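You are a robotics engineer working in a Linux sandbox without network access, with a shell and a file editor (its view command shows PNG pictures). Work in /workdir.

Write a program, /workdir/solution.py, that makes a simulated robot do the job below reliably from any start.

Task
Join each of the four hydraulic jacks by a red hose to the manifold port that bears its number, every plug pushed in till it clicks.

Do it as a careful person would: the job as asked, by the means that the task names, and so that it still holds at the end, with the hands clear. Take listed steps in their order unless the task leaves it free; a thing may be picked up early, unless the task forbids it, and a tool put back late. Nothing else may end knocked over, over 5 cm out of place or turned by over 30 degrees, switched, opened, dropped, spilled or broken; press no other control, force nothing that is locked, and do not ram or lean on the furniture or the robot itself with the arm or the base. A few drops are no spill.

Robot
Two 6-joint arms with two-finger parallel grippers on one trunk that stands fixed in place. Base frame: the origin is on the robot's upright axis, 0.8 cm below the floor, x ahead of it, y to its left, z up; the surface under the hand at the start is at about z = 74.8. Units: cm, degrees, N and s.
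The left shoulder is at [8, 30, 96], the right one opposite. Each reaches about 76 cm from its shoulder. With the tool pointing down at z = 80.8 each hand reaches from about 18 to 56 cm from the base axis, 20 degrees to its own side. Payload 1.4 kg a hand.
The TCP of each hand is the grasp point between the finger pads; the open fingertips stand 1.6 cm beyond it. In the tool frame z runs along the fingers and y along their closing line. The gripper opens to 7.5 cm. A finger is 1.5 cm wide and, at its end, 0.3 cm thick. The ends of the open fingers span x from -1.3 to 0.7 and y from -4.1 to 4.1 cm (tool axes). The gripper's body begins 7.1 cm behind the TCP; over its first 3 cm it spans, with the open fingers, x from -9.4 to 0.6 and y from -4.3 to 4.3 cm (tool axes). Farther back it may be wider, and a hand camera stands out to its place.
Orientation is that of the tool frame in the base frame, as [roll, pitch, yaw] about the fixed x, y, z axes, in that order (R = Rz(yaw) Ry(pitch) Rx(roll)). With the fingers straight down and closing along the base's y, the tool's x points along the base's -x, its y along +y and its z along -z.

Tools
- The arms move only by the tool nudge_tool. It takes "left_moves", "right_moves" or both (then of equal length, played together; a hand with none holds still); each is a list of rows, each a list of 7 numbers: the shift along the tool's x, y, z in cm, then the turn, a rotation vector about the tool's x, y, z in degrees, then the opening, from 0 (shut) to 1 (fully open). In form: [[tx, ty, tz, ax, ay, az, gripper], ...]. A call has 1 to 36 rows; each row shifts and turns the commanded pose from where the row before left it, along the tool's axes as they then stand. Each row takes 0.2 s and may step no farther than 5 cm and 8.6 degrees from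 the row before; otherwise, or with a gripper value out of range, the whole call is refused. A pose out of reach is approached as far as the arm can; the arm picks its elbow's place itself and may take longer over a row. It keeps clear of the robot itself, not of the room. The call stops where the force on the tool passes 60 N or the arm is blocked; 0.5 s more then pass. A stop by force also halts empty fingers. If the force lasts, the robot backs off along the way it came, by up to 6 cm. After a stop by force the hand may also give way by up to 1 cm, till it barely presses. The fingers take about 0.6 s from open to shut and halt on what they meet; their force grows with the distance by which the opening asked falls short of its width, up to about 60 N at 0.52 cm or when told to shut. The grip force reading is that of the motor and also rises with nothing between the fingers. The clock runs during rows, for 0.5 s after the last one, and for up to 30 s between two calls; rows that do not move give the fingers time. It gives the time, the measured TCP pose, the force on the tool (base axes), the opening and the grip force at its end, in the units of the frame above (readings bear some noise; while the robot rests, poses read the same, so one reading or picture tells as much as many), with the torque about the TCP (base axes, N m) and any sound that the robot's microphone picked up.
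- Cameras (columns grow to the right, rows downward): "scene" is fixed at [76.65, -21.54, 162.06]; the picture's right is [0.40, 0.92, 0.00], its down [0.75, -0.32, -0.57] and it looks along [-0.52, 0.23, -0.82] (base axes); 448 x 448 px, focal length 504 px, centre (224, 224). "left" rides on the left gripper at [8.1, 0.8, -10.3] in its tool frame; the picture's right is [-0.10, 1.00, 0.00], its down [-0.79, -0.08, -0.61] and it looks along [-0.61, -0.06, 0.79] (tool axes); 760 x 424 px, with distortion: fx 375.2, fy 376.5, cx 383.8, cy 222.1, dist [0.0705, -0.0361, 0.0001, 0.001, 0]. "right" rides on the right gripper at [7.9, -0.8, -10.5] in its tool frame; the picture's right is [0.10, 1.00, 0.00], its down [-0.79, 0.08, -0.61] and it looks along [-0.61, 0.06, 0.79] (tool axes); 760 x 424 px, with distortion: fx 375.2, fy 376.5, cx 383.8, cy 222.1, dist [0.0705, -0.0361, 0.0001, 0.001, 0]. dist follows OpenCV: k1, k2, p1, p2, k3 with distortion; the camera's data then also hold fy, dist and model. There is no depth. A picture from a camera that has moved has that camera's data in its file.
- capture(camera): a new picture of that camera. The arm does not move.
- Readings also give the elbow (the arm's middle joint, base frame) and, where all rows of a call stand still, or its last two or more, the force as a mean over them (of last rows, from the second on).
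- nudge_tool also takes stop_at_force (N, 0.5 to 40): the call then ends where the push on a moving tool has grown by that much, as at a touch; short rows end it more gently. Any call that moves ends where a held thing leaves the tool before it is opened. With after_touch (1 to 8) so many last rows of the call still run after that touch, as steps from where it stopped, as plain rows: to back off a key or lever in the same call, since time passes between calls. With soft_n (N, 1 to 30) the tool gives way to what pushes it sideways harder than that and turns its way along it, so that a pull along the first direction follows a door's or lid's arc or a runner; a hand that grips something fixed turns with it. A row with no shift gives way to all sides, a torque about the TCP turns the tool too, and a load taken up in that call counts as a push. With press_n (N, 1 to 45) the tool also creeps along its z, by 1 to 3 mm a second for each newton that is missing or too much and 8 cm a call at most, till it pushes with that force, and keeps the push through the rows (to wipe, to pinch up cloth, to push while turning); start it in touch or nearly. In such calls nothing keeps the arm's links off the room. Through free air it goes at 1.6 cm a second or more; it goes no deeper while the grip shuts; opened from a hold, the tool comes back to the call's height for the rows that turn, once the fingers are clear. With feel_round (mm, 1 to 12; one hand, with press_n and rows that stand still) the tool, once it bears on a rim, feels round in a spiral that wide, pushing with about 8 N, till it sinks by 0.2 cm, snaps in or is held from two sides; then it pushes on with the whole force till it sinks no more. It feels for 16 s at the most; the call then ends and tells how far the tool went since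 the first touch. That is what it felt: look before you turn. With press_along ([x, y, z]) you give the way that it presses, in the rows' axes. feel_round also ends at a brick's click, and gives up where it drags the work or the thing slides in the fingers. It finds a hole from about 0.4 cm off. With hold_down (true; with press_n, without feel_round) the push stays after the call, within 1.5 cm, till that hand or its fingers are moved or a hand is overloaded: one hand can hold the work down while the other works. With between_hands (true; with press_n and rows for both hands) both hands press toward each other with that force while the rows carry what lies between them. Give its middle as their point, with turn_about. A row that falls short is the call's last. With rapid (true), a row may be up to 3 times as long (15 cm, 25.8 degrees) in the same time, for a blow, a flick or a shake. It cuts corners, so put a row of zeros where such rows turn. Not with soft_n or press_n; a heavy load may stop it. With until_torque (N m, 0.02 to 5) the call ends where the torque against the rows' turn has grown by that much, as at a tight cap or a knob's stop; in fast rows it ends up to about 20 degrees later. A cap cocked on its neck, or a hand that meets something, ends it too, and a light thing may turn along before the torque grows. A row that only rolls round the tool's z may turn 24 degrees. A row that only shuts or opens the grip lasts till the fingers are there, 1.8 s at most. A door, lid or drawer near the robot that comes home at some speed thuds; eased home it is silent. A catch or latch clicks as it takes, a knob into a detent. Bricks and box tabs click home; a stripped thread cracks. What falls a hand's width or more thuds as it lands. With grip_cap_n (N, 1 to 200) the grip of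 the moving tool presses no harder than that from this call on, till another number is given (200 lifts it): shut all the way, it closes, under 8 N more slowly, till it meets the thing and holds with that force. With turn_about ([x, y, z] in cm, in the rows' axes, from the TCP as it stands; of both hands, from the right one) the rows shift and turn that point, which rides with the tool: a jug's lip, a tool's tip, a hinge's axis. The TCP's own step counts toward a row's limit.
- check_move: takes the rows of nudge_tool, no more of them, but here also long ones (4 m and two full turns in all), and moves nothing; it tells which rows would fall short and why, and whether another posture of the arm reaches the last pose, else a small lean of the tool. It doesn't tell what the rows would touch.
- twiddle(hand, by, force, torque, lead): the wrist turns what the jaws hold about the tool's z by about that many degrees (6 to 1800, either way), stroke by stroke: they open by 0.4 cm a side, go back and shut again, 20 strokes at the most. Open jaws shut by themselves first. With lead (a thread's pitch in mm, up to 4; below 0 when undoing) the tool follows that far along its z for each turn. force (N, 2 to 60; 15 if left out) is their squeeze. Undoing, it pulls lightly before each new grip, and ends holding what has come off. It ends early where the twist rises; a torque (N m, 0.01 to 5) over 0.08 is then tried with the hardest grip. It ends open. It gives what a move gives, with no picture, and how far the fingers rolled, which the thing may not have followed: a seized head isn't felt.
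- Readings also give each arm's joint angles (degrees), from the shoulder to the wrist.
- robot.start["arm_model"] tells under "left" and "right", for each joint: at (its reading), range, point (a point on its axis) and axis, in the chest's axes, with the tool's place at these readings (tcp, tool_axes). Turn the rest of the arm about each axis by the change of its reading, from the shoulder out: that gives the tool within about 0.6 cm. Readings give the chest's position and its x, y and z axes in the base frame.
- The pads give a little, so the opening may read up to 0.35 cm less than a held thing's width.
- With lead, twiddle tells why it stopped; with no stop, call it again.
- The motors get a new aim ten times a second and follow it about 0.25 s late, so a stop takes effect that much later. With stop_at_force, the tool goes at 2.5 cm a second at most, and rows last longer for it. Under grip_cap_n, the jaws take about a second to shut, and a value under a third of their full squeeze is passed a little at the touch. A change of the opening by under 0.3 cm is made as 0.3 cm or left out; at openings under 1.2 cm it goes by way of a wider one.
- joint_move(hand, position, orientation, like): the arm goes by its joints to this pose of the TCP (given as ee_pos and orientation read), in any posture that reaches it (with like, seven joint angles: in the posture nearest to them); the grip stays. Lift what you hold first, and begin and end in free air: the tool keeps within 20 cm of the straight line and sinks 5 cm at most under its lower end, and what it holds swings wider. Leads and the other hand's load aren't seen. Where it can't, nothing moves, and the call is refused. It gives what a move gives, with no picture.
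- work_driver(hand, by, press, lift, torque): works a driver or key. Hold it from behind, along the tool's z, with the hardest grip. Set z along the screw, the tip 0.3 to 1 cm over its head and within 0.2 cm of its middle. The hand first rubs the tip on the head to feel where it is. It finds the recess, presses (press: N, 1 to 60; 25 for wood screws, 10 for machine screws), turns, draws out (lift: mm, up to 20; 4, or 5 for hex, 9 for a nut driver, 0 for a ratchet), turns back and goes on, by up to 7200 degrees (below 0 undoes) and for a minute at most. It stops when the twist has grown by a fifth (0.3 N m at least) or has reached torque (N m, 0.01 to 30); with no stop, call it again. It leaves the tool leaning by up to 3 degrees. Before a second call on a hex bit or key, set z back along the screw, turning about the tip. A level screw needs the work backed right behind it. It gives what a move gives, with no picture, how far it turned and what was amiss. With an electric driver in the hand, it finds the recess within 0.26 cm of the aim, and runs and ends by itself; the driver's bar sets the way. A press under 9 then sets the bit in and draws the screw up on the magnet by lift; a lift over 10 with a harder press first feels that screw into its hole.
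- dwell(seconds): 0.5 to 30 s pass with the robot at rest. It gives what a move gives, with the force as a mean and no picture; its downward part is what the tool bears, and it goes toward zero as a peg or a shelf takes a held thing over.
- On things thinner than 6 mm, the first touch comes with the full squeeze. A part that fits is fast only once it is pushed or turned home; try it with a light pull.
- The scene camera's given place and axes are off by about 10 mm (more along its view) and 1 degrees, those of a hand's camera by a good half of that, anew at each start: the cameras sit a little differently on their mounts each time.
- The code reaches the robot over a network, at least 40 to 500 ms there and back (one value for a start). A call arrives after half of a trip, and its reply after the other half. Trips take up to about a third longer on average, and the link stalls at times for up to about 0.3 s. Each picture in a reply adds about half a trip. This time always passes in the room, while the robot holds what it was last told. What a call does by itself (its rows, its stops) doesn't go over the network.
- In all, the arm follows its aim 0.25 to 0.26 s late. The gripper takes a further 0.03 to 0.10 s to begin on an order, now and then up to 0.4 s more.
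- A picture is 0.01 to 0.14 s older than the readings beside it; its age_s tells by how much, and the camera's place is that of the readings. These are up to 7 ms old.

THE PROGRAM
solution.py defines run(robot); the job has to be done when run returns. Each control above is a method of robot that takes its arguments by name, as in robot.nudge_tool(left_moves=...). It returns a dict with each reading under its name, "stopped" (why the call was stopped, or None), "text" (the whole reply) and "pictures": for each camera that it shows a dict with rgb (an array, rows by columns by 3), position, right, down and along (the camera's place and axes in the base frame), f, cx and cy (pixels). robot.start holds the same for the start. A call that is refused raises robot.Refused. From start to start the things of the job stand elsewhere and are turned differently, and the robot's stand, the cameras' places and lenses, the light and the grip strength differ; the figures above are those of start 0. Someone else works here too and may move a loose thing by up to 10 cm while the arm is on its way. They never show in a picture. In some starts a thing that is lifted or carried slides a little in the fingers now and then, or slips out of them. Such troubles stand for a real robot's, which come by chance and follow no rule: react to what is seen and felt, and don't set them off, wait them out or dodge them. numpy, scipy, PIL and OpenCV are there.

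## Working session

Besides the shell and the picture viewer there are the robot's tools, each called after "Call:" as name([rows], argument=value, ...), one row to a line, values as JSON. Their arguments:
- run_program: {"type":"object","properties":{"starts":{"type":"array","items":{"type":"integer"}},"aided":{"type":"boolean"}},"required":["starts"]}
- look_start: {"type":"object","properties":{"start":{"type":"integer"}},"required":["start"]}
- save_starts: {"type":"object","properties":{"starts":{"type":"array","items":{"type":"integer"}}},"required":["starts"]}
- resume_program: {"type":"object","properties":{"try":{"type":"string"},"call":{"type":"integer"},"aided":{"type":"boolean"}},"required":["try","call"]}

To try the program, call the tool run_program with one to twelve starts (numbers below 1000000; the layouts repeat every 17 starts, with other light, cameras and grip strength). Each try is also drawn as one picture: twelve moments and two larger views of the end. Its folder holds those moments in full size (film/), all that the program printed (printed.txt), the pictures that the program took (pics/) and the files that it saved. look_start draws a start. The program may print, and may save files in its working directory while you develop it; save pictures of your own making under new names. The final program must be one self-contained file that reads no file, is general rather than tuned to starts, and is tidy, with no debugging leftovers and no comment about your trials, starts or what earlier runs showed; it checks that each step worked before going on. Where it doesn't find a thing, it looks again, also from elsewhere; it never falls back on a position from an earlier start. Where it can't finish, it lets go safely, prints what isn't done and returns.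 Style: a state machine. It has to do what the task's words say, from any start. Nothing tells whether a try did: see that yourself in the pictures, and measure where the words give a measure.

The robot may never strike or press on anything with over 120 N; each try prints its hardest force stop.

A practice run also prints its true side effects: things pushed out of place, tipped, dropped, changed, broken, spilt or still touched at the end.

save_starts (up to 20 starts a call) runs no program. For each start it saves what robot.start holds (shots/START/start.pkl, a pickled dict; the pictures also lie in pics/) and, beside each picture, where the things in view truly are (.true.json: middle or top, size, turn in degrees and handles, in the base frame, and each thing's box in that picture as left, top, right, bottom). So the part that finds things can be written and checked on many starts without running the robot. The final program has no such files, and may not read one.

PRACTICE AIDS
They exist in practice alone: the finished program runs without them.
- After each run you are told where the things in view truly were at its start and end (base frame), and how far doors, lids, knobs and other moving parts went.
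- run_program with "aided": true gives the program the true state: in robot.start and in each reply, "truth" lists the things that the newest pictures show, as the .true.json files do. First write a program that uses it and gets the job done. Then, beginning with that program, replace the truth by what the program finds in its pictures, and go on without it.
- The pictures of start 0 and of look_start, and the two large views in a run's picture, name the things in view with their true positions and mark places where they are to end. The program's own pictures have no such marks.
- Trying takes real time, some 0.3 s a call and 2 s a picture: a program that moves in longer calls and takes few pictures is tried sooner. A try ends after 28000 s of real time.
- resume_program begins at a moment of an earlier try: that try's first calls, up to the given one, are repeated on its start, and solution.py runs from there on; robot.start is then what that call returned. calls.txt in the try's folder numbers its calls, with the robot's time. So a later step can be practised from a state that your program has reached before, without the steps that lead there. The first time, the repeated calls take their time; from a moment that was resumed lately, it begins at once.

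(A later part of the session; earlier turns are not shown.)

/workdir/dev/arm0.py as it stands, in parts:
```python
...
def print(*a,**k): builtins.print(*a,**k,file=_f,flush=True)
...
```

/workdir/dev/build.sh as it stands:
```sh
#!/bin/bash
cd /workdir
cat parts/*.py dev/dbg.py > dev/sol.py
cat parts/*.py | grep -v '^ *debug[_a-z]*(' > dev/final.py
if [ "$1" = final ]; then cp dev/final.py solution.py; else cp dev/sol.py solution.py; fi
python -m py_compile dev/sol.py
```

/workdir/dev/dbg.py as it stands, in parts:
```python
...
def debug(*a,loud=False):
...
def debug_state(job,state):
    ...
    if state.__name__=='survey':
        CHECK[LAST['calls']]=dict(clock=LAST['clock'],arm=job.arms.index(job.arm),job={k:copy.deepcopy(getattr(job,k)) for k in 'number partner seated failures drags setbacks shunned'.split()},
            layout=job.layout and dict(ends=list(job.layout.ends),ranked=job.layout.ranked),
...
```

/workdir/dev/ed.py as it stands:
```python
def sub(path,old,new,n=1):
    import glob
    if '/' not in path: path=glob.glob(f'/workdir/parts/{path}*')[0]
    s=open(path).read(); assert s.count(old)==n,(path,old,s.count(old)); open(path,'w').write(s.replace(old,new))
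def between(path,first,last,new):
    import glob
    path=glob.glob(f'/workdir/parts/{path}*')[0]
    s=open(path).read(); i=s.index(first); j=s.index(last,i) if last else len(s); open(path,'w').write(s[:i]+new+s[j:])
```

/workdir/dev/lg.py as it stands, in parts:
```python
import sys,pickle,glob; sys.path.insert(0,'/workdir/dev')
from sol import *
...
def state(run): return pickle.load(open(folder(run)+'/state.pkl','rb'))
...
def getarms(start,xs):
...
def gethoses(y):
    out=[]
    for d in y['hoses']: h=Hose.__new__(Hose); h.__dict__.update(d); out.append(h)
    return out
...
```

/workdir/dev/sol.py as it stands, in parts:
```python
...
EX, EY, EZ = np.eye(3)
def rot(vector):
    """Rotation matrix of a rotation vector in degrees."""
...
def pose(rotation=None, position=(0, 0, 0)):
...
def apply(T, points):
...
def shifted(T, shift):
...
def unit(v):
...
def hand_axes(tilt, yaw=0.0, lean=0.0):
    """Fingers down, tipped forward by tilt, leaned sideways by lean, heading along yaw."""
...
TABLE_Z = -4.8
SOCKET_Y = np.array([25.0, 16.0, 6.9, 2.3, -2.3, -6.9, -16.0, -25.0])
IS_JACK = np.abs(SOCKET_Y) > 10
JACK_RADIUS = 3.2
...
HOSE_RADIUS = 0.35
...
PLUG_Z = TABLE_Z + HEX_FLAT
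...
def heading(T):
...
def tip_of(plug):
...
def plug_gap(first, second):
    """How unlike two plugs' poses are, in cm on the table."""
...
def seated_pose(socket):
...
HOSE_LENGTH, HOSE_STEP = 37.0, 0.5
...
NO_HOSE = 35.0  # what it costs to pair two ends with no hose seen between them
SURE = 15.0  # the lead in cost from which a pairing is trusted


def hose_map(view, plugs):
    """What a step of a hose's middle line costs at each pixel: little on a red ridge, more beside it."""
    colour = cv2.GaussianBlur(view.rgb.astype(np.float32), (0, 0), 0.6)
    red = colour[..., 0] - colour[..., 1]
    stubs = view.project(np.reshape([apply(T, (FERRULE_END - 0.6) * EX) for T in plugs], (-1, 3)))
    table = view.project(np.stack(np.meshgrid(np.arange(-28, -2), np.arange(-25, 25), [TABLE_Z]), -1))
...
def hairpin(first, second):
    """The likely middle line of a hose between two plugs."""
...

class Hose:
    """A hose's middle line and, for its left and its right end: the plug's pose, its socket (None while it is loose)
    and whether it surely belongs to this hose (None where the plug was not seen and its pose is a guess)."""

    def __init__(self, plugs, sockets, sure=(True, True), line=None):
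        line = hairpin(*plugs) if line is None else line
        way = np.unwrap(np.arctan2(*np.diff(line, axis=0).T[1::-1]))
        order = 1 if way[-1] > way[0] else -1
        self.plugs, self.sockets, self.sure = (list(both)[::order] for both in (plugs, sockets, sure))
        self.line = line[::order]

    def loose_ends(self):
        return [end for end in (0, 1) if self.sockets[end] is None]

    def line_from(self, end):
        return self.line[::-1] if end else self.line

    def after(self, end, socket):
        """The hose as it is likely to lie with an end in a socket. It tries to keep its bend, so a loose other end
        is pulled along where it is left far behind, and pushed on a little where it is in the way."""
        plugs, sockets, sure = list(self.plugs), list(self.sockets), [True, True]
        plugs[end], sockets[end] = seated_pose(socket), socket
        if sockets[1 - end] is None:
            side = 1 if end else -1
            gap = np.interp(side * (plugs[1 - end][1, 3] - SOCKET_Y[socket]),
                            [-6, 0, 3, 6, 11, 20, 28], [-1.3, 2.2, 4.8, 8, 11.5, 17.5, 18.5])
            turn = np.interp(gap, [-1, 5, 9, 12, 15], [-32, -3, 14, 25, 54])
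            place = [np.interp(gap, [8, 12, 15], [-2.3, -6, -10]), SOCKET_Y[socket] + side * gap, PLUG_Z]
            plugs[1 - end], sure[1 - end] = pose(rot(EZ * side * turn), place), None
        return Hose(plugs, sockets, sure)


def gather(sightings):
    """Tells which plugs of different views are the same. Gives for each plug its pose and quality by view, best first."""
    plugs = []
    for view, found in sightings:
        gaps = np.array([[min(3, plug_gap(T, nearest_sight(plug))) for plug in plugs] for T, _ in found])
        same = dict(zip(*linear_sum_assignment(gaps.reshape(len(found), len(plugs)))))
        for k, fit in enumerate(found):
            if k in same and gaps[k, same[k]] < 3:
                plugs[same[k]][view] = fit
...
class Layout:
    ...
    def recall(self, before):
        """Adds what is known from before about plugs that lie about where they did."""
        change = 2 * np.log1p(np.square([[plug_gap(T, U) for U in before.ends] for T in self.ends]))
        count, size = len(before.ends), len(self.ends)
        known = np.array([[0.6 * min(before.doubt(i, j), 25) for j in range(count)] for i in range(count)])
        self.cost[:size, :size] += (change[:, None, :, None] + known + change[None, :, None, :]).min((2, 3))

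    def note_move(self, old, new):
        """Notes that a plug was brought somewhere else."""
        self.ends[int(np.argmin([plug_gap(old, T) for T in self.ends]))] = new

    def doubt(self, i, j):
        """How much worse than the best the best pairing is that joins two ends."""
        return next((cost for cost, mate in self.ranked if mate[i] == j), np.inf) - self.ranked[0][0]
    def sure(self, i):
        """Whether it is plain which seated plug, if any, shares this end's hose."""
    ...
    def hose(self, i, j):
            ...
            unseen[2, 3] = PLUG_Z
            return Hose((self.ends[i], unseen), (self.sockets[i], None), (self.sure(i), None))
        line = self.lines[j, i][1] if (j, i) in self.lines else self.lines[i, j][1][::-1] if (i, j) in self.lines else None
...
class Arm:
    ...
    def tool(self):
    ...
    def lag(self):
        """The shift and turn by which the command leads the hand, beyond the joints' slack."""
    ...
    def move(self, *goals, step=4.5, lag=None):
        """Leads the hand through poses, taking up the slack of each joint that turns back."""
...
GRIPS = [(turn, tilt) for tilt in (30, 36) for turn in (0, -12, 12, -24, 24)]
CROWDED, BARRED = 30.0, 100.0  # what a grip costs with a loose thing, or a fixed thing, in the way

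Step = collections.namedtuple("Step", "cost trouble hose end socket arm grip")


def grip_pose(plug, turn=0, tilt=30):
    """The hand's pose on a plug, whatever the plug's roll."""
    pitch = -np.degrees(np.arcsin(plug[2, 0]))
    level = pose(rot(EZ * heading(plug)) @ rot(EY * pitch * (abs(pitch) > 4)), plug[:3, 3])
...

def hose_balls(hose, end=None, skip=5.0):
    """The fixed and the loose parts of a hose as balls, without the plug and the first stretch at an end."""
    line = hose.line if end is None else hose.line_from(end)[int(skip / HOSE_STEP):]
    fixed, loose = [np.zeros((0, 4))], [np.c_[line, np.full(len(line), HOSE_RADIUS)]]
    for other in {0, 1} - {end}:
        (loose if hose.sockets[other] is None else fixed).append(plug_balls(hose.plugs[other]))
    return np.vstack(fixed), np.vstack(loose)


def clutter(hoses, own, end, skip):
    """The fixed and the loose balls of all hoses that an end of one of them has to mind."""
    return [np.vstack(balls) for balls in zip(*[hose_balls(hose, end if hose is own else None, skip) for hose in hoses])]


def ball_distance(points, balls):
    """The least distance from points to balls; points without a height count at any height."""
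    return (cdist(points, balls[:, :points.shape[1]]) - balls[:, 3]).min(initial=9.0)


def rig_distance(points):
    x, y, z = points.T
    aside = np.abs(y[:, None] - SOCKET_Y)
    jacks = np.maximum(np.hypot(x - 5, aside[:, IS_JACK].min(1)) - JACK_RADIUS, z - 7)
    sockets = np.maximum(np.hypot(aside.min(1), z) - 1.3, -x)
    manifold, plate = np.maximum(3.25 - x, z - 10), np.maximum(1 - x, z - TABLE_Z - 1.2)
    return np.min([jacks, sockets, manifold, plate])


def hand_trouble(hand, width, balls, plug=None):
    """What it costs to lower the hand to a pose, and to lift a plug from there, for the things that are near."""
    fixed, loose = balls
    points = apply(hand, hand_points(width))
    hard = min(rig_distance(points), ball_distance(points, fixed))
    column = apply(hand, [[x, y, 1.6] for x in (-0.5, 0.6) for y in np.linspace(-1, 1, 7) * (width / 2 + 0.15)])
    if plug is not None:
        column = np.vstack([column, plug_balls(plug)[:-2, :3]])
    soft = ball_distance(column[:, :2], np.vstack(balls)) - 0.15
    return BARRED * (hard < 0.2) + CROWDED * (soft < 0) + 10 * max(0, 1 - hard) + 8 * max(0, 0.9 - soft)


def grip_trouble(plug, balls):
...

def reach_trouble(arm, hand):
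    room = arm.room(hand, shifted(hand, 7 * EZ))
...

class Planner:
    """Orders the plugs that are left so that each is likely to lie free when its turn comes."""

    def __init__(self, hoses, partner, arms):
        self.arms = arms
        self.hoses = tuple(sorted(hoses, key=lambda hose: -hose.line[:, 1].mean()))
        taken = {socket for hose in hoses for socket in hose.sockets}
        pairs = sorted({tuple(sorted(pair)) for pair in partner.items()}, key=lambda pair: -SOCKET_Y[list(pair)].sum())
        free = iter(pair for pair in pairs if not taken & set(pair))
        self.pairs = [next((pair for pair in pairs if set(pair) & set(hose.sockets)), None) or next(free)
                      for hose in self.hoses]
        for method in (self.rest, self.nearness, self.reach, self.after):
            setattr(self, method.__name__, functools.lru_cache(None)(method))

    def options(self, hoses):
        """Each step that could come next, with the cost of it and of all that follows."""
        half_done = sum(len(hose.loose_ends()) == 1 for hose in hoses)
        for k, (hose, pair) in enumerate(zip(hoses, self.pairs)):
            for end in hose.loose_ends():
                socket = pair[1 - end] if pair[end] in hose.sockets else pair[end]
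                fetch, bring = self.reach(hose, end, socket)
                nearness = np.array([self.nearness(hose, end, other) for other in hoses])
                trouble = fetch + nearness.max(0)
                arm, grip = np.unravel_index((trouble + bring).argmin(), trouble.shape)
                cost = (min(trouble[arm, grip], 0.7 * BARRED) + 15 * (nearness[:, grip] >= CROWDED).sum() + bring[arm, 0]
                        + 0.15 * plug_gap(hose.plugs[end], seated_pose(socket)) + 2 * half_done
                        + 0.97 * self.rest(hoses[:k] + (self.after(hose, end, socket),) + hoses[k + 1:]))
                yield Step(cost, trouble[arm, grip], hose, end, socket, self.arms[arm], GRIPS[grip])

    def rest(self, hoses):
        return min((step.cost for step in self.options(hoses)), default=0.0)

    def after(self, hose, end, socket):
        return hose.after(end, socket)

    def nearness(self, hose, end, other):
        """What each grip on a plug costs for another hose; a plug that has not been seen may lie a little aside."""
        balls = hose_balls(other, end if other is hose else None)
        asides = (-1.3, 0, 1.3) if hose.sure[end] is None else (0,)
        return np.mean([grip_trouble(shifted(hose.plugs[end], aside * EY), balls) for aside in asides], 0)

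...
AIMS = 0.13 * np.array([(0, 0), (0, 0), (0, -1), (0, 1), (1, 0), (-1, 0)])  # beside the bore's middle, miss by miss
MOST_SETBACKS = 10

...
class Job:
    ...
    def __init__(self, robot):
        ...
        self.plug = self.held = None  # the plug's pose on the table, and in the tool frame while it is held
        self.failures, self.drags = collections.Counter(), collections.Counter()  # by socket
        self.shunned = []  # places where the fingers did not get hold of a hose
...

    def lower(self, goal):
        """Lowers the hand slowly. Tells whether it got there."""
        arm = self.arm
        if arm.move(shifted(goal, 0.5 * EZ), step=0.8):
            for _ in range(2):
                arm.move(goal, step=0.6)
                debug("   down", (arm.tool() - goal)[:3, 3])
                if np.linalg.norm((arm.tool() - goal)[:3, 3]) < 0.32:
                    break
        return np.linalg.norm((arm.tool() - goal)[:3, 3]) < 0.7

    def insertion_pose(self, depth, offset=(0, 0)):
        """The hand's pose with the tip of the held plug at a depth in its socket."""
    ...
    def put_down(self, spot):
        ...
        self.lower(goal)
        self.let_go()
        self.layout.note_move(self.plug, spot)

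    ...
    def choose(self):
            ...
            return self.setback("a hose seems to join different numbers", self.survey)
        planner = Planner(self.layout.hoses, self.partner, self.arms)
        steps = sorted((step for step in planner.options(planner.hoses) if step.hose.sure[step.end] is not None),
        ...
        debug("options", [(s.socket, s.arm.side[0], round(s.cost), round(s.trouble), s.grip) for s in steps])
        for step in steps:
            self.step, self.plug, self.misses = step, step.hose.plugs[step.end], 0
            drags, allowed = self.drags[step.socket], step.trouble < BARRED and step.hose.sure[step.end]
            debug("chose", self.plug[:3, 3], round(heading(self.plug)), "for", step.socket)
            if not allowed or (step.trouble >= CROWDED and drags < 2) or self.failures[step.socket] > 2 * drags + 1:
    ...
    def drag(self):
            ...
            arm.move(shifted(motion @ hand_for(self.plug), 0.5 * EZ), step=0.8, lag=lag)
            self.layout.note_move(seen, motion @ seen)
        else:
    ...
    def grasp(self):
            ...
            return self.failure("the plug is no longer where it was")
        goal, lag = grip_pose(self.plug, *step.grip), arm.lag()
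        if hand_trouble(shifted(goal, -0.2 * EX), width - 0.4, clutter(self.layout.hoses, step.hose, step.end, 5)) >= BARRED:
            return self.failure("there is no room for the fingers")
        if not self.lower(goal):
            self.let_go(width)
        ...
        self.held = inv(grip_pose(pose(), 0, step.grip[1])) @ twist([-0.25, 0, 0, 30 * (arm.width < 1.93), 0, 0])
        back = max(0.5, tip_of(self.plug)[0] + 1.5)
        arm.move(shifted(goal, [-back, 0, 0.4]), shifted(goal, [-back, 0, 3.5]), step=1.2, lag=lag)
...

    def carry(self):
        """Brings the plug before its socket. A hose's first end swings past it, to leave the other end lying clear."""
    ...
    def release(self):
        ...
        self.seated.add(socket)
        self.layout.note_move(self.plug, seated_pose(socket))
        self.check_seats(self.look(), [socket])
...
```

View /workdir/v/show.png

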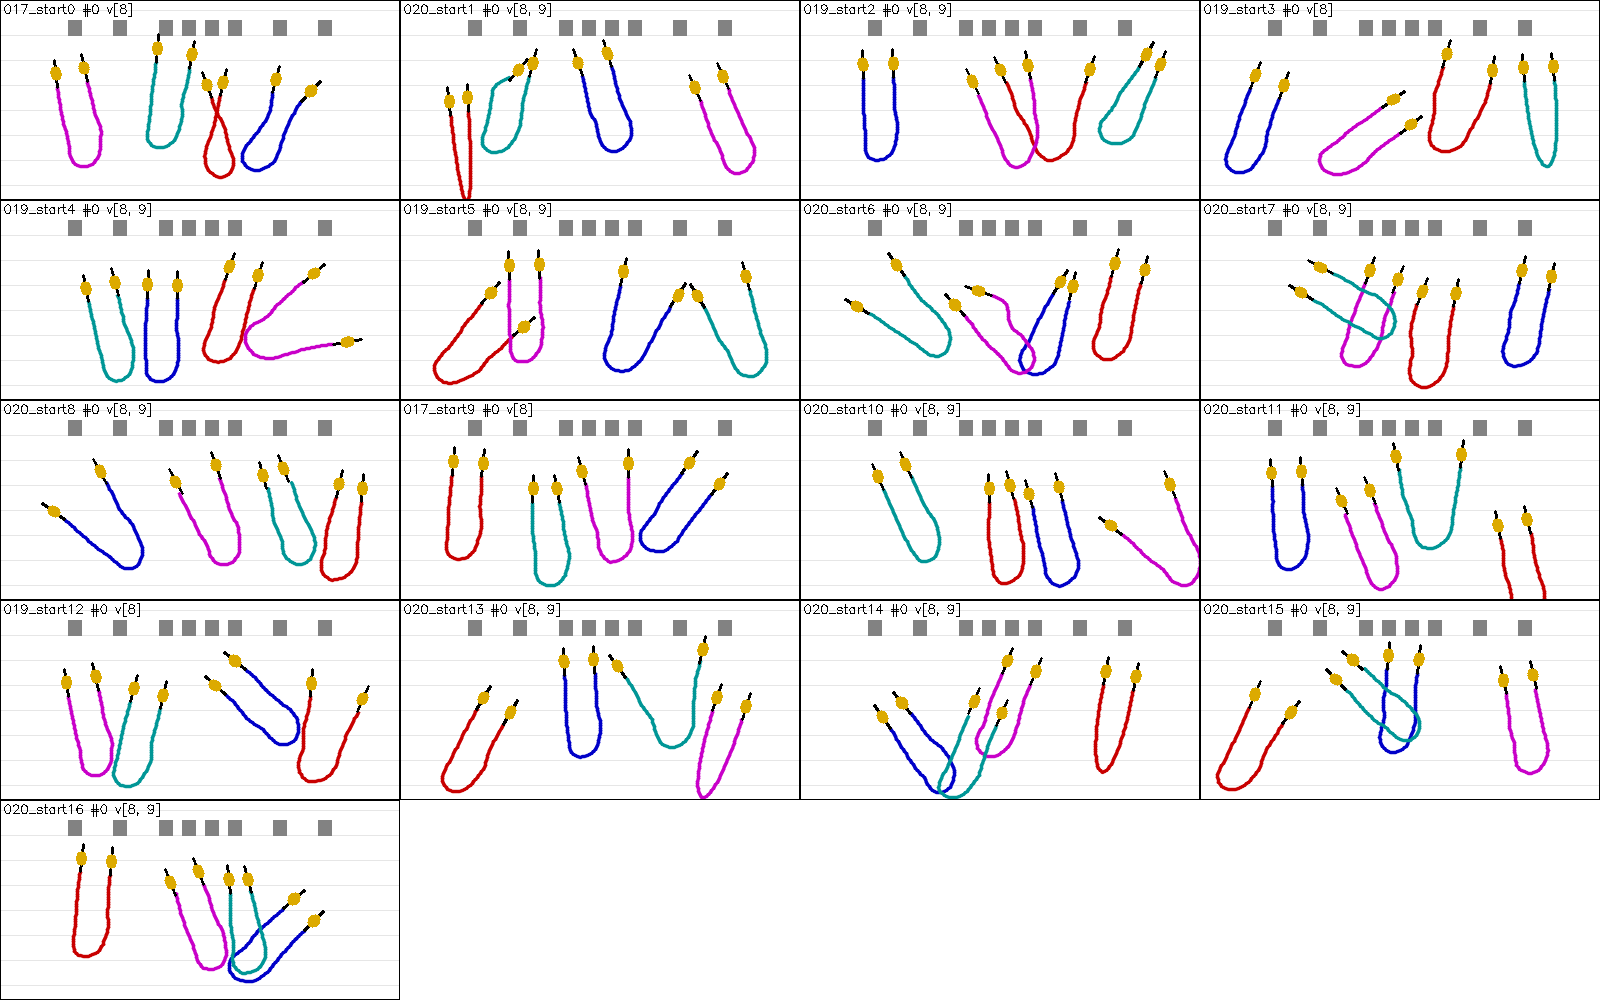

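```bash
cd /workdir && cp -r parts old/parts_020 && cat > /tmp/e1.py <<'E'
import sys; sys.path.insert(0,'/workdir/dev')
from ed import *
sub('f_hose','''SURE = 15.0  # the lead in cost from which a pairing is trusted
''','''SURE = 15.0  # the lead in cost from which a pairing is trusted
# How far beside a socket a hose's loose end lies before its other end goes in, and the least and the most afterwards.
LANDING = np.array([[-6, -1, 2, 4, 6.5, 10, 14, 20, 28],
                    [-3, 0, 3.9, 5.2, 6.8, 9.5, 12.5, 13, 11.5],
                    [0, 5.5, 6, 7, 9.5, 12.2, 15, 18.5, 19.5]])
# By that gap, the loose plug's x and its turn away from the socket.
TRAILING = np.array([[-1, 5, 9, 12, 15, 18, 20], [-2.2, -2.3, -3.2, -5.5, -9.5, -11.5, -15], [-32, -3, 16, 28, 50, 60, 75]])
''')
between('f_hose','class Hose:','def gather(','''class Hose:
    """A hose's middle line and, for its left and its right end: the plug's pose, its socket (None while it is loose)
    and whether it surely belongs to this hose (None where the plug was not seen; guesses then tells where it may be)."""

    def __init__(self, plugs, sockets, sure=(True, True), line=None, guesses=()):
        line = hairpin(*plugs) if line is None else line
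        way = np.unwrap(np.arctan2(*np.diff(line, axis=0).T[1::-1]))
        order = 1 if way[-1] > way[0] else -1
        self.plugs, self.sockets, self.sure = (list(both)[::order] for both in (plugs, sockets, sure))
        self.line, self.guesses = line[::order], guesses

    def loose_ends(self):
        return [end for end in (0, 1) if self.sockets[end] is None]

    def line_from(self, end):
        return self.line[::-1] if end else self.line

    def gap(self, end, socket):
        """How far an end lies beside a socket, toward its own side."""
        return (1 - 2 * end) * (self.plugs[end][1, 3] - SOCKET_Y[socket])

    def seated(self, end, socket):
        """The hose as it is likely to lie with an end in a socket. It tries to keep its bend, so a loose other end
        is pulled along where it is left far behind, and pushed on a little where it is in the way."""
        if self.sockets[1 - end] is not None:
            return Hose((seated_pose(socket), self.plugs[1 - end]), (socket, self.sockets[1 - end]))
        side, guesses = 2 * end - 1, []
        for gap in np.linspace(*(np.interp(self.gap(1 - end, socket), LANDING[0], row) for row in LANDING[1:]), 5):
            x, turn = (np.interp(gap, TRAILING[0], row) for row in TRAILING[1:])
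            guesses.append(pose(rot(EZ * side * turn), [x, SOCKET_Y[socket] + side * gap, PLUG_Z]))
        return Hose((seated_pose(socket), guesses[2]), (socket, None), (True, None), guesses=guesses)

    def laid(self, end, spot):
        """The hose as it is likely to lie with an end laid on a spot."""
        side, other = 2 * end - 1, self.plugs[1 - end]
        gap = side * (other - spot)[1, 3]
        if self.sockets[1 - end] is None:
            other = shifted(other, side * (np.clip(gap, 3, 15) - gap) * EY)
        return Hose((spot, other), (None, self.sockets[1 - end]))


''')
sub('f_hose','''        change = 2 * np.log1p(np.square([[plug_gap(T, U) for U in before.ends] for T in self.ends]))
''','''        gaps = np.array([[plug_gap(T, U) for U in before.ends] for T in self.ends])
        change = 2 * np.log1p(gaps ** 2) + gaps * [[0.3 if socket is None else 5] for socket in self.sockets]
''')
sub('f_hose','0.6 * min(before.doubt(i, j), 25)','0.7 * min(before.doubt(i, j), 30)')

between('g_space','CROWDED, BARRED =','def grip_pose(','''CROWDED, BARRED = 30.0, 100.0  # what a grip costs with a loose thing, or a fixed thing, in the way
READY_GAPS = (5, 6.5, 8, 9.5)  # a loose end that lies so far beside its mate's socket stays about where it is

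# A plug is taken to its socket, or laid ready on a spot.
Step = collections.namedtuple("Step", "cost trouble hose end socket spot arm grip")


''')
between('g_space','def hose_balls(','def reach_trouble(','''def hose_balls(hose, end=None, skip=5.0):
    """The fixed, the hanging and the lying parts of a hose as balls, without the plug and the first stretch at an end."""
    line = hose.line if end is None else hose.line_from(end)[int(skip / HOSE_STEP):]
    balls = np.c_[line, np.full(len(line), HOSE_RADIUS)]
    hangs = line[:, 2] > PLUG_Z + 0.6
    fixed, lying = [balls[:0]], [balls[~hangs]]
    for other in {0, 1} - {end}:
        (lying if hose.sockets[other] is None else fixed).append(plug_balls(hose.plugs[other]))
    return np.vstack(fixed), balls[hangs], np.vstack(lying)


def clutter(hoses, own, end, skip=5.0):
    """The balls of all hoses that an end of one of them has to mind."""
    return [np.vstack(balls) for balls in zip(*[hose_balls(hose, end if hose is own else None, skip) for hose in hoses])]


def ball_distance(clouds, balls):
    """The least distance from each cloud of points to balls; points without a height count at any height."""
    gaps = cdist(clouds.reshape(-1, clouds.shape[-1]), balls[:, :clouds.shape[-1]]) - balls[:, 3]
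    return gaps.reshape(len(clouds), -1).min(1, initial=9.0)


def rig_distance(clouds):
    x, y, z = np.moveaxis(clouds, -1, 0)
    aside = np.abs(y[..., None] - SOCKET_Y)
    jacks = np.maximum(np.hypot(x - 5, aside[..., IS_JACK].min(-1)) - JACK_RADIUS, z - 7)
    sockets = np.maximum(np.hypot(aside.min(-1), z) - 1.3, -x)
    manifold, plate = np.maximum(3.25 - x, z - 10), np.maximum(1 - x, z - TABLE_Z - 1.2)
    return np.min([jacks, sockets, manifold, plate], (0, -1))


class Room:
    """The room that the hand needs to come down to each of some poses, and to lift a plug from there."""

    def __init__(self, hands, widths, plugs=()):
        widths = np.broadcast_to(widths, len(hands))
        tips = np.array([[x, y, 1.6] for x in (-0.5, 0.6) for y in np.linspace(-0.5, 0.5, 7)])
        self.points = np.array([apply(hand, hand_points(width)) for hand, width in zip(hands, widths)])
        self.column = np.array([apply(hand, tips * [1, width + 0.3, 1])[:, :2] for hand, width in zip(hands, widths)])
        if plugs:
            self.column = np.hstack([self.column, [plug_balls(plug)[:-2, :2] for plug in plugs]])
        self.rig = rig_distance(self.points)

    @classmethod
    def for_grips(cls, plugs, grips=GRIPS):
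        return cls(*zip(*[(grip_pose(plug, *grip), grip_width(grip[0]), plug) for plug in plugs for grip in grips]))

    def trouble(self, balls, rig=True):
        """What each pose costs for the things that are near."""
        fixed, hanging, lying = balls
        hard = np.minimum(ball_distance(self.points, fixed), self.rig if rig else 9)
        high = np.minimum(ball_distance(self.column, hanging) - 0.9, ball_distance(self.column, fixed) - 0.15)
        low = ball_distance(self.column, lying) - 0.15
        return (np.select([hard < 0.2, high < 0, low < 0], [BARRED, 1.5 * CROWDED, CROWDED], 0)
                + 10 * np.maximum(0, 1 - hard) + 8 * np.maximum(0, np.maximum(1.3 - high, 0.9 - low)))


''')
between('g_space','class Planner:',None,'''class Planner:
    """Orders the plugs that are left so that each is likely to lie free when its turn comes."""

    def __init__(self, hoses, partner, arms):
        self.arms = arms
        self.hoses = tuple(sorted(hoses, key=lambda hose: -sum(hose.plugs)[1, 3]))
        taken = {socket for hose in hoses for socket in hose.sockets}
        pairs = sorted({tuple(sorted(pair)) for pair in partner.items()}, key=lambda pair: -SOCKET_Y[list(pair)].sum())
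        free = iter(pair for pair in pairs if not taken & set(pair))
        self.pairs = [next((pair for pair in pairs if set(pair) & set(hose.sockets)), None) or next(free)
                      for hose in self.hoses]
        for method in (self.rest, self.moves, self.room, self.nearness, self.fetch):
            setattr(self, method.__name__, functools.lru_cache(None)(method))

    def options(self, hoses):
        """Each step that could come next, with the cost of it and of all that follows."""
        half_done = sum(len(hose.loose_ends()) == 1 for hose in hoses)
        for k, (hose, pair) in enumerate(zip(hoses, self.pairs)):
            for end, socket, spot, bring, after in self.moves(hose, pair):
                nearness, fetch = np.array([self.nearness(hose, end, other) for other in hoses]), self.fetch(hose, end)
                costs = np.minimum(nearness, 0.8 * BARRED).sum(0)[:, None] + fetch + bring
                arm, grip = divmod(costs[0].argmin(), len(GRIPS))
                cost = costs.min((1, 2)).mean() + half_done + 0.97 * self.rest(hoses[:k] + (after,) + hoses[k + 1:])
                yield Step(cost, nearness[:, 0, grip].max() + fetch[arm, grip], hose, end, socket, spot, self.arms[arm], GRIPS[grip])

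    def rest(self, hoses):
        return min((step.cost for step in self.options(hoses)), default=0.0)

    def moves(self, hose, pair):
        """What can be done with a hose: the end, its socket, a spot or None, the cost by arm and the hose afterwards."""
        moves = []
        for end in hose.loose_ends():
            socket = pair[1 - end] if pair[end] in hose.sockets else pair[end]
            moves.append((end, socket, None, self.bring(seated_pose(socket)), hose.seated(end, socket)))
            if hose in self.hoses and len(hose.loose_ends()) == 2 and not 4 < hose.gap(end, pair[1 - end]) < 11:
                spots = [pose(None, [x, SOCKET_Y[pair[1 - end]] + (1 - 2 * end) * gap, PLUG_Z])
                         for gap in READY_GAPS for x in (-5, -8, -11)]
                trouble = spot_trouble(self.hoses, hose, end, spots) + 0.4 * np.array([plug_gap(spots[4], T) for T in spots])
                spot = spots[trouble.argmin()]
                moves.append((end, socket, spot, self.bring(spot) + 5 + 0.3 * trouble.min(), hose.laid(end, spot)))
        return moves

    def room(self, hose, end):
        return Room.for_grips(hose.guesses or [hose.plugs[end]])

    def nearness(self, hose, end, other):
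        """What each grip costs for another hose, by each place where a plug may lie."""
        balls = hose_balls(other, end if other is hose else None)
        return self.room(hose, end).trouble(balls, other is hose).reshape(-1, len(GRIPS))

    def fetch(self, hose, end):
        """By arm, the cost of reaching each grip on a plug."""
        return np.array([[reach_trouble(arm, grip_pose(hose.plugs[end], *grip)) for grip in GRIPS] for arm in self.arms])

    def bring(self, goal):
        """By arm, the cost of bringing a plug to a pose; an arm that does not reach it has to hand the plug over."""
        rooms = np.array([[arm.room(grip_pose(goal))] for arm in self.arms])
        return np.where(rooms < 20, 25, 0.1 * np.maximum(0, 60 - rooms))


def plan_drag(hoses, hose, end, arms, least, shunned):
    """How to pull a plug clear by its ferrule or its hose, by at least some way, not at the shunned places.

    Gives the arm, the hand's pose on the hose and the motion to make, or None."""
    plug, line = hose.plugs[end], hose.line_from(end)
    holds = [(0.0, apply(plug, -2.6 * EX), plug[:3, 0])]
    holds += [(k * HOSE_STEP, line[k], line[k - 2] - line[k + 2]) for k in range(3, 20, 2)]
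    pinches = []
    for (length, point, way), turn, arm in itertools.product(holds, (0, -20, 20), arms):
        level = pose(rot(EZ * (np.degrees(np.arctan2(way[1], way[0])) + turn)), [*point[:2], PLUG_Z - 0.2])
        hand = level @ pose(hand_axes(30), [-PAD_AHEAD, 0, GRIP_UP])
        cost = Room([hand], PINCH_WIDTH).trouble(clutter(hoses, hose, end, length + 5))[0]
        cost += 20 * sum(np.linalg.norm(hand[:3, 3] - place) < 2.5 for place in shunned)
        if cost < BARRED:
            pinches.append((cost + reach_trouble(arm, hand) + 1.5 * length + 0.1 * abs(turn), arm, hand))
    # A hose gives easily round its bend, but springs back from a pull along it unless it is loose at both ends.
    bend = line[len(line) * 2 // 5] * [1, 1, 0]
    motions = [pose(rot(EZ * turn), bend - back * EX) @ pose(None, -bend)
               for turn in range(-36, 37, 6) for back in ((0.5, 4, 7) if len(hose.loose_ends()) == 2 else (0.5,))]
    motions = [motion for motion in motions if plug_gap(motion @ plug, plug) > least]
    balls = clutter(hoses, hose, end, HOSE_LENGTH / 2)
    plans = []
    for motion in motions:
        motion = shifted(motion, min(0, 0.5 - tip_of(motion @ plug)[0]) * EX)
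        places = [shifted(motion @ plug, spring * unit((plug - motion @ plug)[:3, 3])) for spring in (0, 1.5)]
        outcome = Room.for_grips(places).trouble(balls).reshape(2, -1).min(1).mean() + 0.4 * plug_gap(places[0], plug)
        for cost, arm, hand in sorted(pinches, key=lambda pinch: pinch[0])[:4]:
            way = [shifted(motion @ hand, share * (hand - motion @ hand)[:3, 3]) for share in np.linspace(0, 0.8, 5)]
            worst = Room(way, 1.0).trouble((*balls[:2], balls[2][:0])).max()
            if max(worst, outcome) < BARRED:
                plans.append((outcome + 0.5 * cost + 0.2 * worst, arm, hand, motion))
    return next((plan[1:] for plan in sorted(plans, key=lambda plan: plan[0]) if plan[1].room(plan[3] @ plan[2]) > 3), None)


def spot_trouble(hoses, hose, end, spots):
    """What it costs to lay a plug on each of some spots and to take it from there again."""
    return Room([grip_pose(spot) for spot in spots], GRIP_WIDTH + 1.5, spots).trouble(clutter(hoses, hose, end, HOSE_LENGTH / 2))


def free_spot(hoses, hose, end, arms):
    """A pose on the table, near where a plug lay, at which each of these arms can take it."""
    spots = [pose(None, [x, y, PLUG_Z]) for x in (-4, -8, -12, -16) for y in np.arange(-36, 37, 1.5)]
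    costs = spot_trouble(hoses, hose, end, spots) + [0.5 * plug_gap(spot, hose.plugs[end]) for spot in spots]
    return next((spots[k] for k in costs.argsort() if all(arm.room(grip_pose(spots[k])) > 18 for arm in arms)), hose.plugs[end])
''')
E
python /tmp/e1.py && bash dev/build.sh && cat > dev/t_plan.py <<'E'
import sys,time; sys.path.insert(0,'/workdir/dev')
from lg import *
for a in sys.argv[1:]:
    r,k=a.split(':'); S=state(r); y=S['layouts'][int(k)]; arms=getarms(S['start'],y['x']); partner=list(S['check'].values())[0]['job']['partner']
    H=gethoses(y)
    for h in H: h.guesses=()
    t=time.time(); P=Planner(H,partner,arms); H=P.hoses; out=[]; first=None
    while True:
        o=sorted(P.options(H),key=lambda s:s.cost)
        if not o: break
        s=o[0]; first=first or s.cost; k=H.index(s.hose)
        after=[m[4] for m in P.moves(s.hose,P.pairs[k]) if m[0]==s.end and m[2] is s.spot][0]; H=H[:k]+(after,)+H[k+1:]
        out.append('%s%d%s:%d'%('' if s.spot is None else 'P(%d,%.0f)'%tuple(s.spot[:2,3]),s.socket,s.arm.side[0],s.cost-0.97*P.rest(H)))
    print(a,'%.1fs'%(time.time()-t),P.rest.cache_info().currsize,'cost %.0f'%first,*out)
E
python dev/t_plan.py $(for r in $(cat dev/firsts.txt); do echo $r:0; done | head -3)
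```

```text
017_start0:0 7.4s 33749 cost 25 P(-8,13)1l:6 2l:0 0l:1 3l:4 1l:1 P(-8,-10)5r:11 7r:0 4r:1 6r:0 5r:1
020_start1:0 7.0s 22499 cost 19 4r:0 7r:1 P(-8,-10)5r:5 5r:0 6r:1 P(-5,20)3l:9 0l:0 3l:1 1l:2 2l:1
019_start2:0 9.4s 50624 cost 32 5r:0 P(-8,13)1l:6 0l:1 3l:2 2l:1 1l:2 4r:4 7r:18 6r:1
```

```bash
cd /workdir && cat > /tmp/e1.py <<'E'
import sys; sys.path.insert(0,'/workdir/dev')
from ed import *
sub('f_hose','''        line = hairpin(*plugs) if line is None else line
        way =''','''        self.traced = line is not None
        line = line if self.traced else hairpin(*plugs)
        way =''')
sub('f_hose','''            return Hose((seated_pose(socket), self.plugs[1 - end]), (socket, self.sockets[1 - end]))
''','''            return likely_hose(*sorted([socket, self.sockets[1 - end]]))
''')
between('f_hose','    def laid(self','def gather(','''    def laid(self, end, spot):
        """The loose hose as it is likely to lie with an end laid on a spot."""
        side, other = 2 * end - 1, self.plugs[1 - end]
        gap = side * (other - spot)[1, 3]
        guesses = [shifted(other, side * (np.clip(gap, 3, 15) - gap + aside) * EY) for aside in (-1.5, 0, 1.5)]
        return Hose((spot, guesses[1]), (None, None), (True, None), guesses=guesses)


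@functools.lru_cache(None)
def likely_hose(*sockets):
    return Hose([seated_pose(socket) for socket in sockets], sockets)


''')
sub('g_space','''    line = hose.line if end is None else hose.line_from(end)[int(skip / HOSE_STEP):]
    balls = np.c_[line, np.full(len(line), HOSE_RADIUS)]
    hangs = line[:, 2] > PLUG_Z + 0.6
''','''    run = HOSE_STEP * np.arange(len(hose.line))
    doubt = np.minimum(0.15 * np.minimum(run, run[::-1]), 0 if hose.traced else 1.5)
    balls = np.c_[hose.line_from(end), HOSE_RADIUS + doubt][run >= (0 if end is None else skip)]
    hangs = balls[:, 2] > PLUG_Z + 0.6
''')
sub('g_space','Room.for_grips(hose.guesses or [hose.plugs[end]])','Room.for_grips(hose.guesses if hose.sure[end] is None else [hose.plugs[end]])')
sub('f_hose','(self.sockets[i], None), (self.sure(i), None))','(self.sockets[i], None), (self.sure(i), None), guesses=[unseen])')
E
python /tmp/e1.py && bash dev/build.sh && sed -i 's/    for h in H: h.guesses=()//' dev/t_plan.py && sed -i 's/h=Hose.__new__(Hose); h.__dict__.update(d); out.append(h)/h=Hose.__new__(Hose); h.traced=True; h.guesses=[T for T,s in zip(d["plugs"],d["sure"]) if s is None]; h.__dict__.update(d); out.append(h)/' dev/lg.py && python dev/t_plan.py $(for r in $(cat dev/firsts.txt); do echo $r:0; done)
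```

```text
017_start0:0 5.3s 6999 cost 36 P(-8,13)1l:6 2l:0 0l:1 3l:4 1l:1 P(-8,-10)5r:11 7r:0 4r:1 6r:14 5r:1
020_start1:0 5.8s 4899 cost 19 4r:0 7r:1 P(-8,-10)5r:5 5r:0 6r:1 P(-5,20)3l:9 0l:0 3l:1 1l:2 2l:1
019_start2:0 6.9s 9999 cost 37 P(-8,-11)5l:6 P(-8,13)1l:5 0l:0 2l:1 3l:3 1l:1 5r:0 4r:4 7r:19 6r:1
019_start3:0 6.5s 6999 cost 23 3l:0 0l:1 P(-8,10)2l:5 2l:0 1l:1 4r:0 7r:17 6r:0 5r:1
019_start4:0 4.3s 2799 cost 11 2l:0 3l:1 0l:3 1l:1 5r:0 7r:1 4r:3 6r:1
019_start5:0 4.4s 3429 cost 17 2l:0 0l:1 3l:3 1l:1 P(-8,-10)5r:6 5r:1 7r:1 4r:2 6r:1
020_start6:0 5.6s 4899 cost 44 2l:0 0l:1 3l:2 1l:3 7r:0 4r:4 5r:39 6r:1
020_start7:0 5.3s 4899 cost 48 P(-5,-10)5r:5 P(-5,11)2l:6 4r:0 7r:1 5r:0 6r:1 0l:0 3l:27 1l:13 2l:1
020_start8:0 5.3s 4899 cost 33 3l:0 0l:1 P(-8,11)2l:6 1l:5 2l:3 5r:0 4r:1 7r:18 6r:1
017_start9:0 4.9s 2799 cost 20 P(-5,-12)6r:5 7r:0 4r:2 5l:1 6r:1 P(-8,18)3l:7 0l:0 3l:1 1l:0 2l:2
020_start10:0 5.1s 2799 cost 28 3l:0 0l:2 P(-8,10)2l:9 7r:0 5l:1 4l:7 6r:1 2l:5 1l:2
020_start11:0 3.5s 1371 cost 12 5r:0 7r:1 4r:4 6r:1 2l:0 0l:1 3l:3 1l:1
019_start12:0 4.4s 2799 cost 16 2l:0 0l:2 3l:3 1l:1 P(-11,-8)5l:5 5r:0 7r:1 4r:2 6r:1
020_start13:0 6.1s 6999 cost 47 P(-11,11)2r:5 3l:0 0l:10 1l:0 2l:1 P(-8,-10)5l:5 P(-5,-16)4r:6 7r:1 4r:1 6r:22 5r:1
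020_start14:0 6.3s 6999 cost 23 P(-8,-13)6r:7 5r:0 7r:3 4r:3 6r:2 0l:0 3l:1 P(-8,10)2l:5 2l:0 1l:1
020_start15:0 5.7s 2799 cost 15 4r:0 7r:1 P(-8,-10)5r:5 0l:0 3l:1 2l:0 1l:1 5r:6 6r:1
020_start16:0 4.2s 3429 cost 21 P(-8,11)2r:6 7r:0 5r:1 4r:2 6r:1 0l:1 3l:1 1l:6 2l:3
```

```bash
cd /workdir && cat > /tmp/t2.py <<'E'
import sys,time; sys.path.insert(0,'/workdir/dev')
from lg import *
for a in sys.argv[1:]:
    r,k=a.split(':'); S=state(r); y=S['layouts'][int(k)]; arms=getarms(S['start'],y['x']); partner=list(S['check'].values())[0]['job']['partner']
    P=Planner(gethoses(y),partner,arms); p=list(P.pairs); out=[]; t=time.time()
    for perm in ((0,1,2,3),(1,0,2,3),(0,1,3,2),(1,0,3,2)):
        P.pairs=[p[i] for i in perm]; P.rest.cache_clear(); out.append(round(P.rest(P.hoses)))
    print(a,out,round(time.time()-t),flush=True)
E
L=($(for r in $(cat dev/firsts.txt); do echo $r:0; done)); python /tmp/t2.py ${L[@]:0:8} > /tmp/o1 & python /tmp/t2.py ${L[@]:8} > /tmp/o2; wait; cat /tmp/o1 /tmp/o2
```

```text
017_start0:0 [36, 38, 31, 32] 13
020_start1:0 [19, 38, 25, 43] 14
019_start2:0 [37, 46, 23, 34] 16
019_start3:0 [23, 26, 17, 20] 16
019_start4:0 [11, 33, 15, 38] 10
019_start5:0 [17, 25, 15, 23] 12
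020_start6:0 [44, 46, 66, 67] 13
020_start7:0 [48, 16, 52, 20] 13
020_start8:0 [33, 28, 40, 36] 14
017_start9:0 [20, 31, 35, 47] 13
020_start10:0 [28, 53, 27, 51] 13
020_start11:0 [12, 33, 13, 34] 9
019_start12:0 [16, 53, 25, 65] 10
020_start13:0 [47, 38, 25, 16] 13
020_start14:0 [23, 24, 25, 25] 14
020_start15:0 [15, 49, 22, 55] 14
020_start16:0 [21, 41, 24, 44] 11
```

```bash
cd /workdir && cat > /tmp/e1.py <<'E'
import sys; sys.path.insert(0,'/workdir/dev')
from ed import *
between('g_space','class Planner:','    def moves(self','''class Planner:
    """Shares out the hoses and orders the plugs that are left, so that each is likely to lie free when its turn comes."""

    def __init__(self, hoses, partner, arms):
        self.arms = arms
        self.hoses = tuple(sorted(hoses, key=lambda hose: -sum(hose.plugs)[1, 3]))
        self.pairs = sorted({tuple(sorted(pair)) for pair in partner.items()}, key=lambda pair: -SOCKET_Y[list(pair)].sum())
        for method in (self.rest, self.moves, self.room, self.nearness, self.fetch):
            setattr(self, method.__name__, functools.lru_cache(None)(method))

    def steps(self):
        """Each step that could come next. The loose hoses go to the free pairs of sockets in about the order they lie."""
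        begun = [next((pair for pair in self.pairs if set(pair) & set(hose.sockets)), None) for hose in self.hoses]
        free = [pair for pair in self.pairs if pair not in begun]
        for order in itertools.permutations(range(len(free))):
            changes = np.abs(np.arange(len(free)) - order)
            if (changes <= 1).all():
                rest = (free[k] for k in order)
                for step in self.options(self.hoses, tuple(pair or next(rest) for pair in begun)):
                    yield step._replace(cost=step.cost + 3 * changes.sum())

    def options(self, hoses, pairs):
        """The next steps for one sharing out, each with the cost of it and of all that follows."""
        half_done = sum(len(hose.loose_ends()) == 1 for hose in hoses)
        for k, (hose, pair) in enumerate(zip(hoses, pairs)):
            for end, socket, spot, bring, after in self.moves(hose, pair):
                nearness, fetch = np.array([self.nearness(hose, end, other) for other in hoses]), self.fetch(hose, end)
                costs = np.minimum(nearness, 0.8 * BARRED).sum(0)[:, None] + fetch + bring + GRIP_COSTS
                arm, grip = divmod(costs[0].argmin(), len(GRIPS))
                cost = costs.min((1, 2)).mean() + half_done + 0.97 * self.rest(hoses[:k] + (after,) + hoses[k + 1:], pairs)
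                trouble = nearness[:, 0, grip].max() + fetch[arm, grip]
                yield Step(cost, trouble, hose, end, socket, spot, after, self.arms[arm], GRIPS[grip])

    def rest(self, hoses, pairs):
        return min((step.cost for step in self.options(hoses, pairs)), default=0.0)

''')
sub('g_space','socket spot arm grip','socket spot after arm grip')
sub('g_space','# A plug is taken to its socket, or laid ready on a spot.','# An end of a hose is taken to its socket, or laid ready on a spot; after is the hose as it is then likely to lie.')
sub('g_space','''CROWDED, BARRED =''','''GRIP_COSTS = np.array([0.12 * abs(turn) + 0.3 * (tilt - 30) for turn, tilt in GRIPS])
CROWDED, BARRED =''')
sub('g_space','''def reach_trouble(''','''def way_out(plug, hanging):
    """The shift along the table after which a plug rises without catching on the sockets or a hanging hose."""
    shifts = np.outer(np.arange(0, 4.1, 0.5), -plug[:3, 0] * [1, 1, 0])
    gaps = ball_distance(plug_balls(plug)[-3:, :2] + shifts[:, None, :2], hanging)
    shift = shifts[np.minimum(gaps, 1.2).argmax()]
    return shift - max(0.5, (tip_of(plug) + shift)[0] + 1.5) * EX


def reach_trouble(''')
sub('f_hose','''    def note_move(self, old, new):
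        """Notes that a plug was brought somewhere else."""
        self.ends[int(np.argmin([plug_gap(old, T) for T in self.ends]))] = new
''','''    def note_move(self, old, new):
        """Notes that some plugs were brought somewhere else."""
        gaps = [[plug_gap(T, end) for end in self.ends] for T in old]
        for k, i in zip(*linear_sum_assignment(gaps)):
            self.ends[i] = new[k]
''')
sub('h_job','''        self.let_go()
        self.layout.note_move(self.plug, spot)''','''        self.let_go()
        self.layout.note_move([self.plug], [spot])''')
sub('h_job','self.layout.note_move(seen, motion @ seen)','self.layout.note_move([seen], [motion @ seen])')
sub('h_job','self.layout.note_move(self.plug, seated_pose(socket))','self.layout.note_move(self.step.hose.plugs, self.step.after.plugs)')
sub('h_job','''        self.failures, self.drags = collections.Counter(), collections.Counter()  # by socket''','''        self.failures, self.drags, self.lays = (collections.Counter() for _ in range(3))  # by socket''')
between('h_job','''        planner = Planner(self.layout.hoses''','''        for step in steps:''','''        steps = [step for step in Planner(self.layout.hoses, self.partner, self.arms).steps()
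                 if step.hose.sure[step.end] is not None]
        steps.sort(key=lambda step: (not step.hose.sure[step.end], step.cost + 6 * self.failures[step.socket]
                                     + 10 * self.lays[step.socket] * (step.spot is not None)))
        debug("options", [(s.socket, s.arm.side[0] + 'P' * (s.spot is not None), round(s.cost), round(s.trouble), s.grip) for s in steps[:12]])
''')
sub('h_job','''"for", step.socket)''','''"for", step.socket, step.grip, round(step.trouble), step.spot is not None and step.spot[:2, 3])''')
sub('h_job','''        goal, lag = grip_pose(self.plug, *step.grip), arm.lag()
        if hand_trouble(shifted(goal, -0.2 * EX), width - 0.4, clutter(self.layout.hoses, step.hose, step.end, 5)) >= BARRED:
''','''        goal, lag = grip_pose(self.plug, *step.grip), arm.lag()
        balls = clutter(self.layout.hoses, step.hose, step.end)
        if Room([shifted(goal, -0.2 * EX)], width - 0.4).trouble(balls)[0] >= BARRED:
''')
between('h_job','''        back = max(0.5, tip_of(self.plug)[0] + 1.5)''','''    def carry(self)''','''        out = way_out(self.plug, balls[1])
        arm.move(shifted(goal, out + 0.4 * EZ), shifted(goal, out + 3.5 * EZ), step=1.2, lag=lag)
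        if self.see_held(0.5) is None and (step.spot is None or arm.width < 0.9):
            return self.recover
        return self.carry if step.spot is None and can_push(arm, step.socket) else self.lay

    def lay(self):
        """Lays the plug ready for later, or where the other arm can take it."""
        step = self.step
        self.put_down(free_spot(self.layout.hoses, step.hose, step.end, self.arms) if step.spot is None else step.spot)
        self.lays[step.socket] += 1
        return self.survey if self.lays[step.socket] < 2 else self.setback("a plug does not stay where it is laid", self.survey)

''')
between('h_job','''    def lower(self, goal)''','''    def insertion_pose''','''    def lower(self, goal):
        """Lowers the hand slowly. Tells whether it got near enough."""
        arm = self.arm
        if arm.move(shifted(goal, 0.5 * EZ), step=0.8):
            for near in (0.32, 0.4, 0.4):
                arm.move(goal, step=0.6)
                debug("   down", (arm.tool() - goal)[:3, 3])
                if np.linalg.norm((arm.tool() - goal)[:3, 3]) < near:
                    break
        return np.linalg.norm((arm.tool() - goal)[:3, 3] / [1, 1, 0.7]) < 1

''')
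sub('h_job','MOST_SETBACKS = 10','MOST_SETBACKS = 12')
sub('dev/dbg.py',"'number partner seated failures drags setbacks shunned'","'number partner seated failures drags lays setbacks shunned'")
E
python /tmp/e1.py && bash dev/build.sh && cat > dev/t_plan.py <<'E'
import sys,time; sys.path.insert(0,'/workdir/dev')
from lg import *
for a in sys.argv[1:]:
    r,k=a.split(':'); S=state(r); y=S['layouts'][int(k)]; arms=getarms(S['start'],y['x']); partner=list(S['check'].values())[0]['job']['partner']
    t=time.time(); P=Planner(gethoses(y),partner,arms); o=sorted(P.steps(),key=lambda s:s.cost)
    print(a,'%.1fs'%(time.time()-t),[('%s%d%s'%('' if s.spot is None else 'P(%d,%.0f)'%tuple(s.spot[:2,3]),s.socket,s.arm.side[0]),round(s.hose.plugs[s.end][1,3]),round(s.cost),round(s.trouble)) for s in o[:4]])
    s=o[0]
    if s.trouble>=CROWDED:
        t=time.time(); d=plan_drag(P.hoses,s.hose,s.end,arms,3,[]); p=s.hose.plugs[s.end]
        print('    drag %.1fs'%(time.time()-t),p[:2,3],d and (d[0].side,d[1][:2,3],'->',(d[2]@p)[:2,3],round(heading(d[2]@p))))
    print('    out',way_out(s.hose.plugs[s.end],clutter(P.hoses,s.hose,s.end)[1]),'free',free_spot(P.hoses,s.hose,s.end,[s.arm])[:2,3])
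E
python dev/t_plan.py 020_start7:0 020_start6:5 020_start6:7 020_start6:12 020_start6:16 020_start8:5 020_start8:9 020_start16:10 020_start16:7 019_start1:6 019_start1:8
```

```text
020_start7:0 15.8s [('3r', 0, 23, 0), ('P(-5,-10)5r', -4, 24, 0), ('P(-5,11)2r', -11, 25, 0), ('0l', 20, 28, 0)]
    out [-0.5  0.  -0. ] free [-8.  0.]
020_start6:5 1.1s [('7r', -29, 99, 0), ('P(-8,-12)7r', -29, 100, 0), ('0l', 13, 100, 57), ('4r', -23, 100, 0)]
    out [-0.5  0.  -0. ] free [ -8.  -28.5]
020_start6:7 0.2s [('0l', 13, 80, 11), ('7r', -17, 81, 64)]
    out [-0.5 -0.  -0. ] free [-4.  22.5]
020_start6:12 0.2s [('0l', 13, 83, 16), ('7r', -19, 84, 62)]
    out [-0.87 -0.   -0.  ] free [-4.  22.5]
020_start6:16 0.2s [('0l', 14, 65, 64)]
    drag 0.4s [-5.04 14.28] ('left', array([-7.91, 12.65]), '->', array([-4.14, 10.98]), 18)
    out [-2.67 -1.24  0.  ] free [-4.  22.5]
020_start8:5 1.4s [('4r', -28, 103, 0), ('0l', 17, 103, 64), ('P(-8,-20)4r', -28, 110, 0), ('P(-8,-12)7r', -33, 114, 0)]
    out [-0.5  0.  -0. ] free [ -8. -27.]
020_start8:9 0.1s [('7r', -18, 130, 63), ('0l', 16, 130, 64)]
    drag 0.2s [-11.6  -18.17] ('right', array([-16.15, -11.53]), '->', array([-18.73, -20.9 ]), -83)
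    out [-0.5  0.  -0. ] free [-12. -21.]
020_start16:10 1.2s [('P(-5,10)2l', 0, 11, 3), ('P(-8,13)1l', 5, 42, 10), ('1l', 5, 53, 10), ('2l', 0, 69, 3)]
    out [-0.5 -0.  -0. ] free [-12.   0.]
020_start16:7 1.3s [('7r', -13, 92, 12), ('P(-5,11)2l', 0, 94, 62), ('1l', 6, 120, 64), ('P(-8,13)1l', 6, 125, 64)]
    out [-0.5  0.   0. ] free [ -8. -21.]
019_start1:6 1.2s [('1l', 16, 234, 4), ('3l', 25, 237, 152), ('7r', -4, 244, 134), ('2l', 13, 272, 40)]
    out [-0.5  0.   0. ] free [-4. 18.]
019_start1:8 0.3s [('2l', 11, 236, 0), ('3l', 25, 238, 154), ('7r', -5, 243, 133)]
    out [-2.03 -0.   -0.  ] free [-4.  10.5]
```

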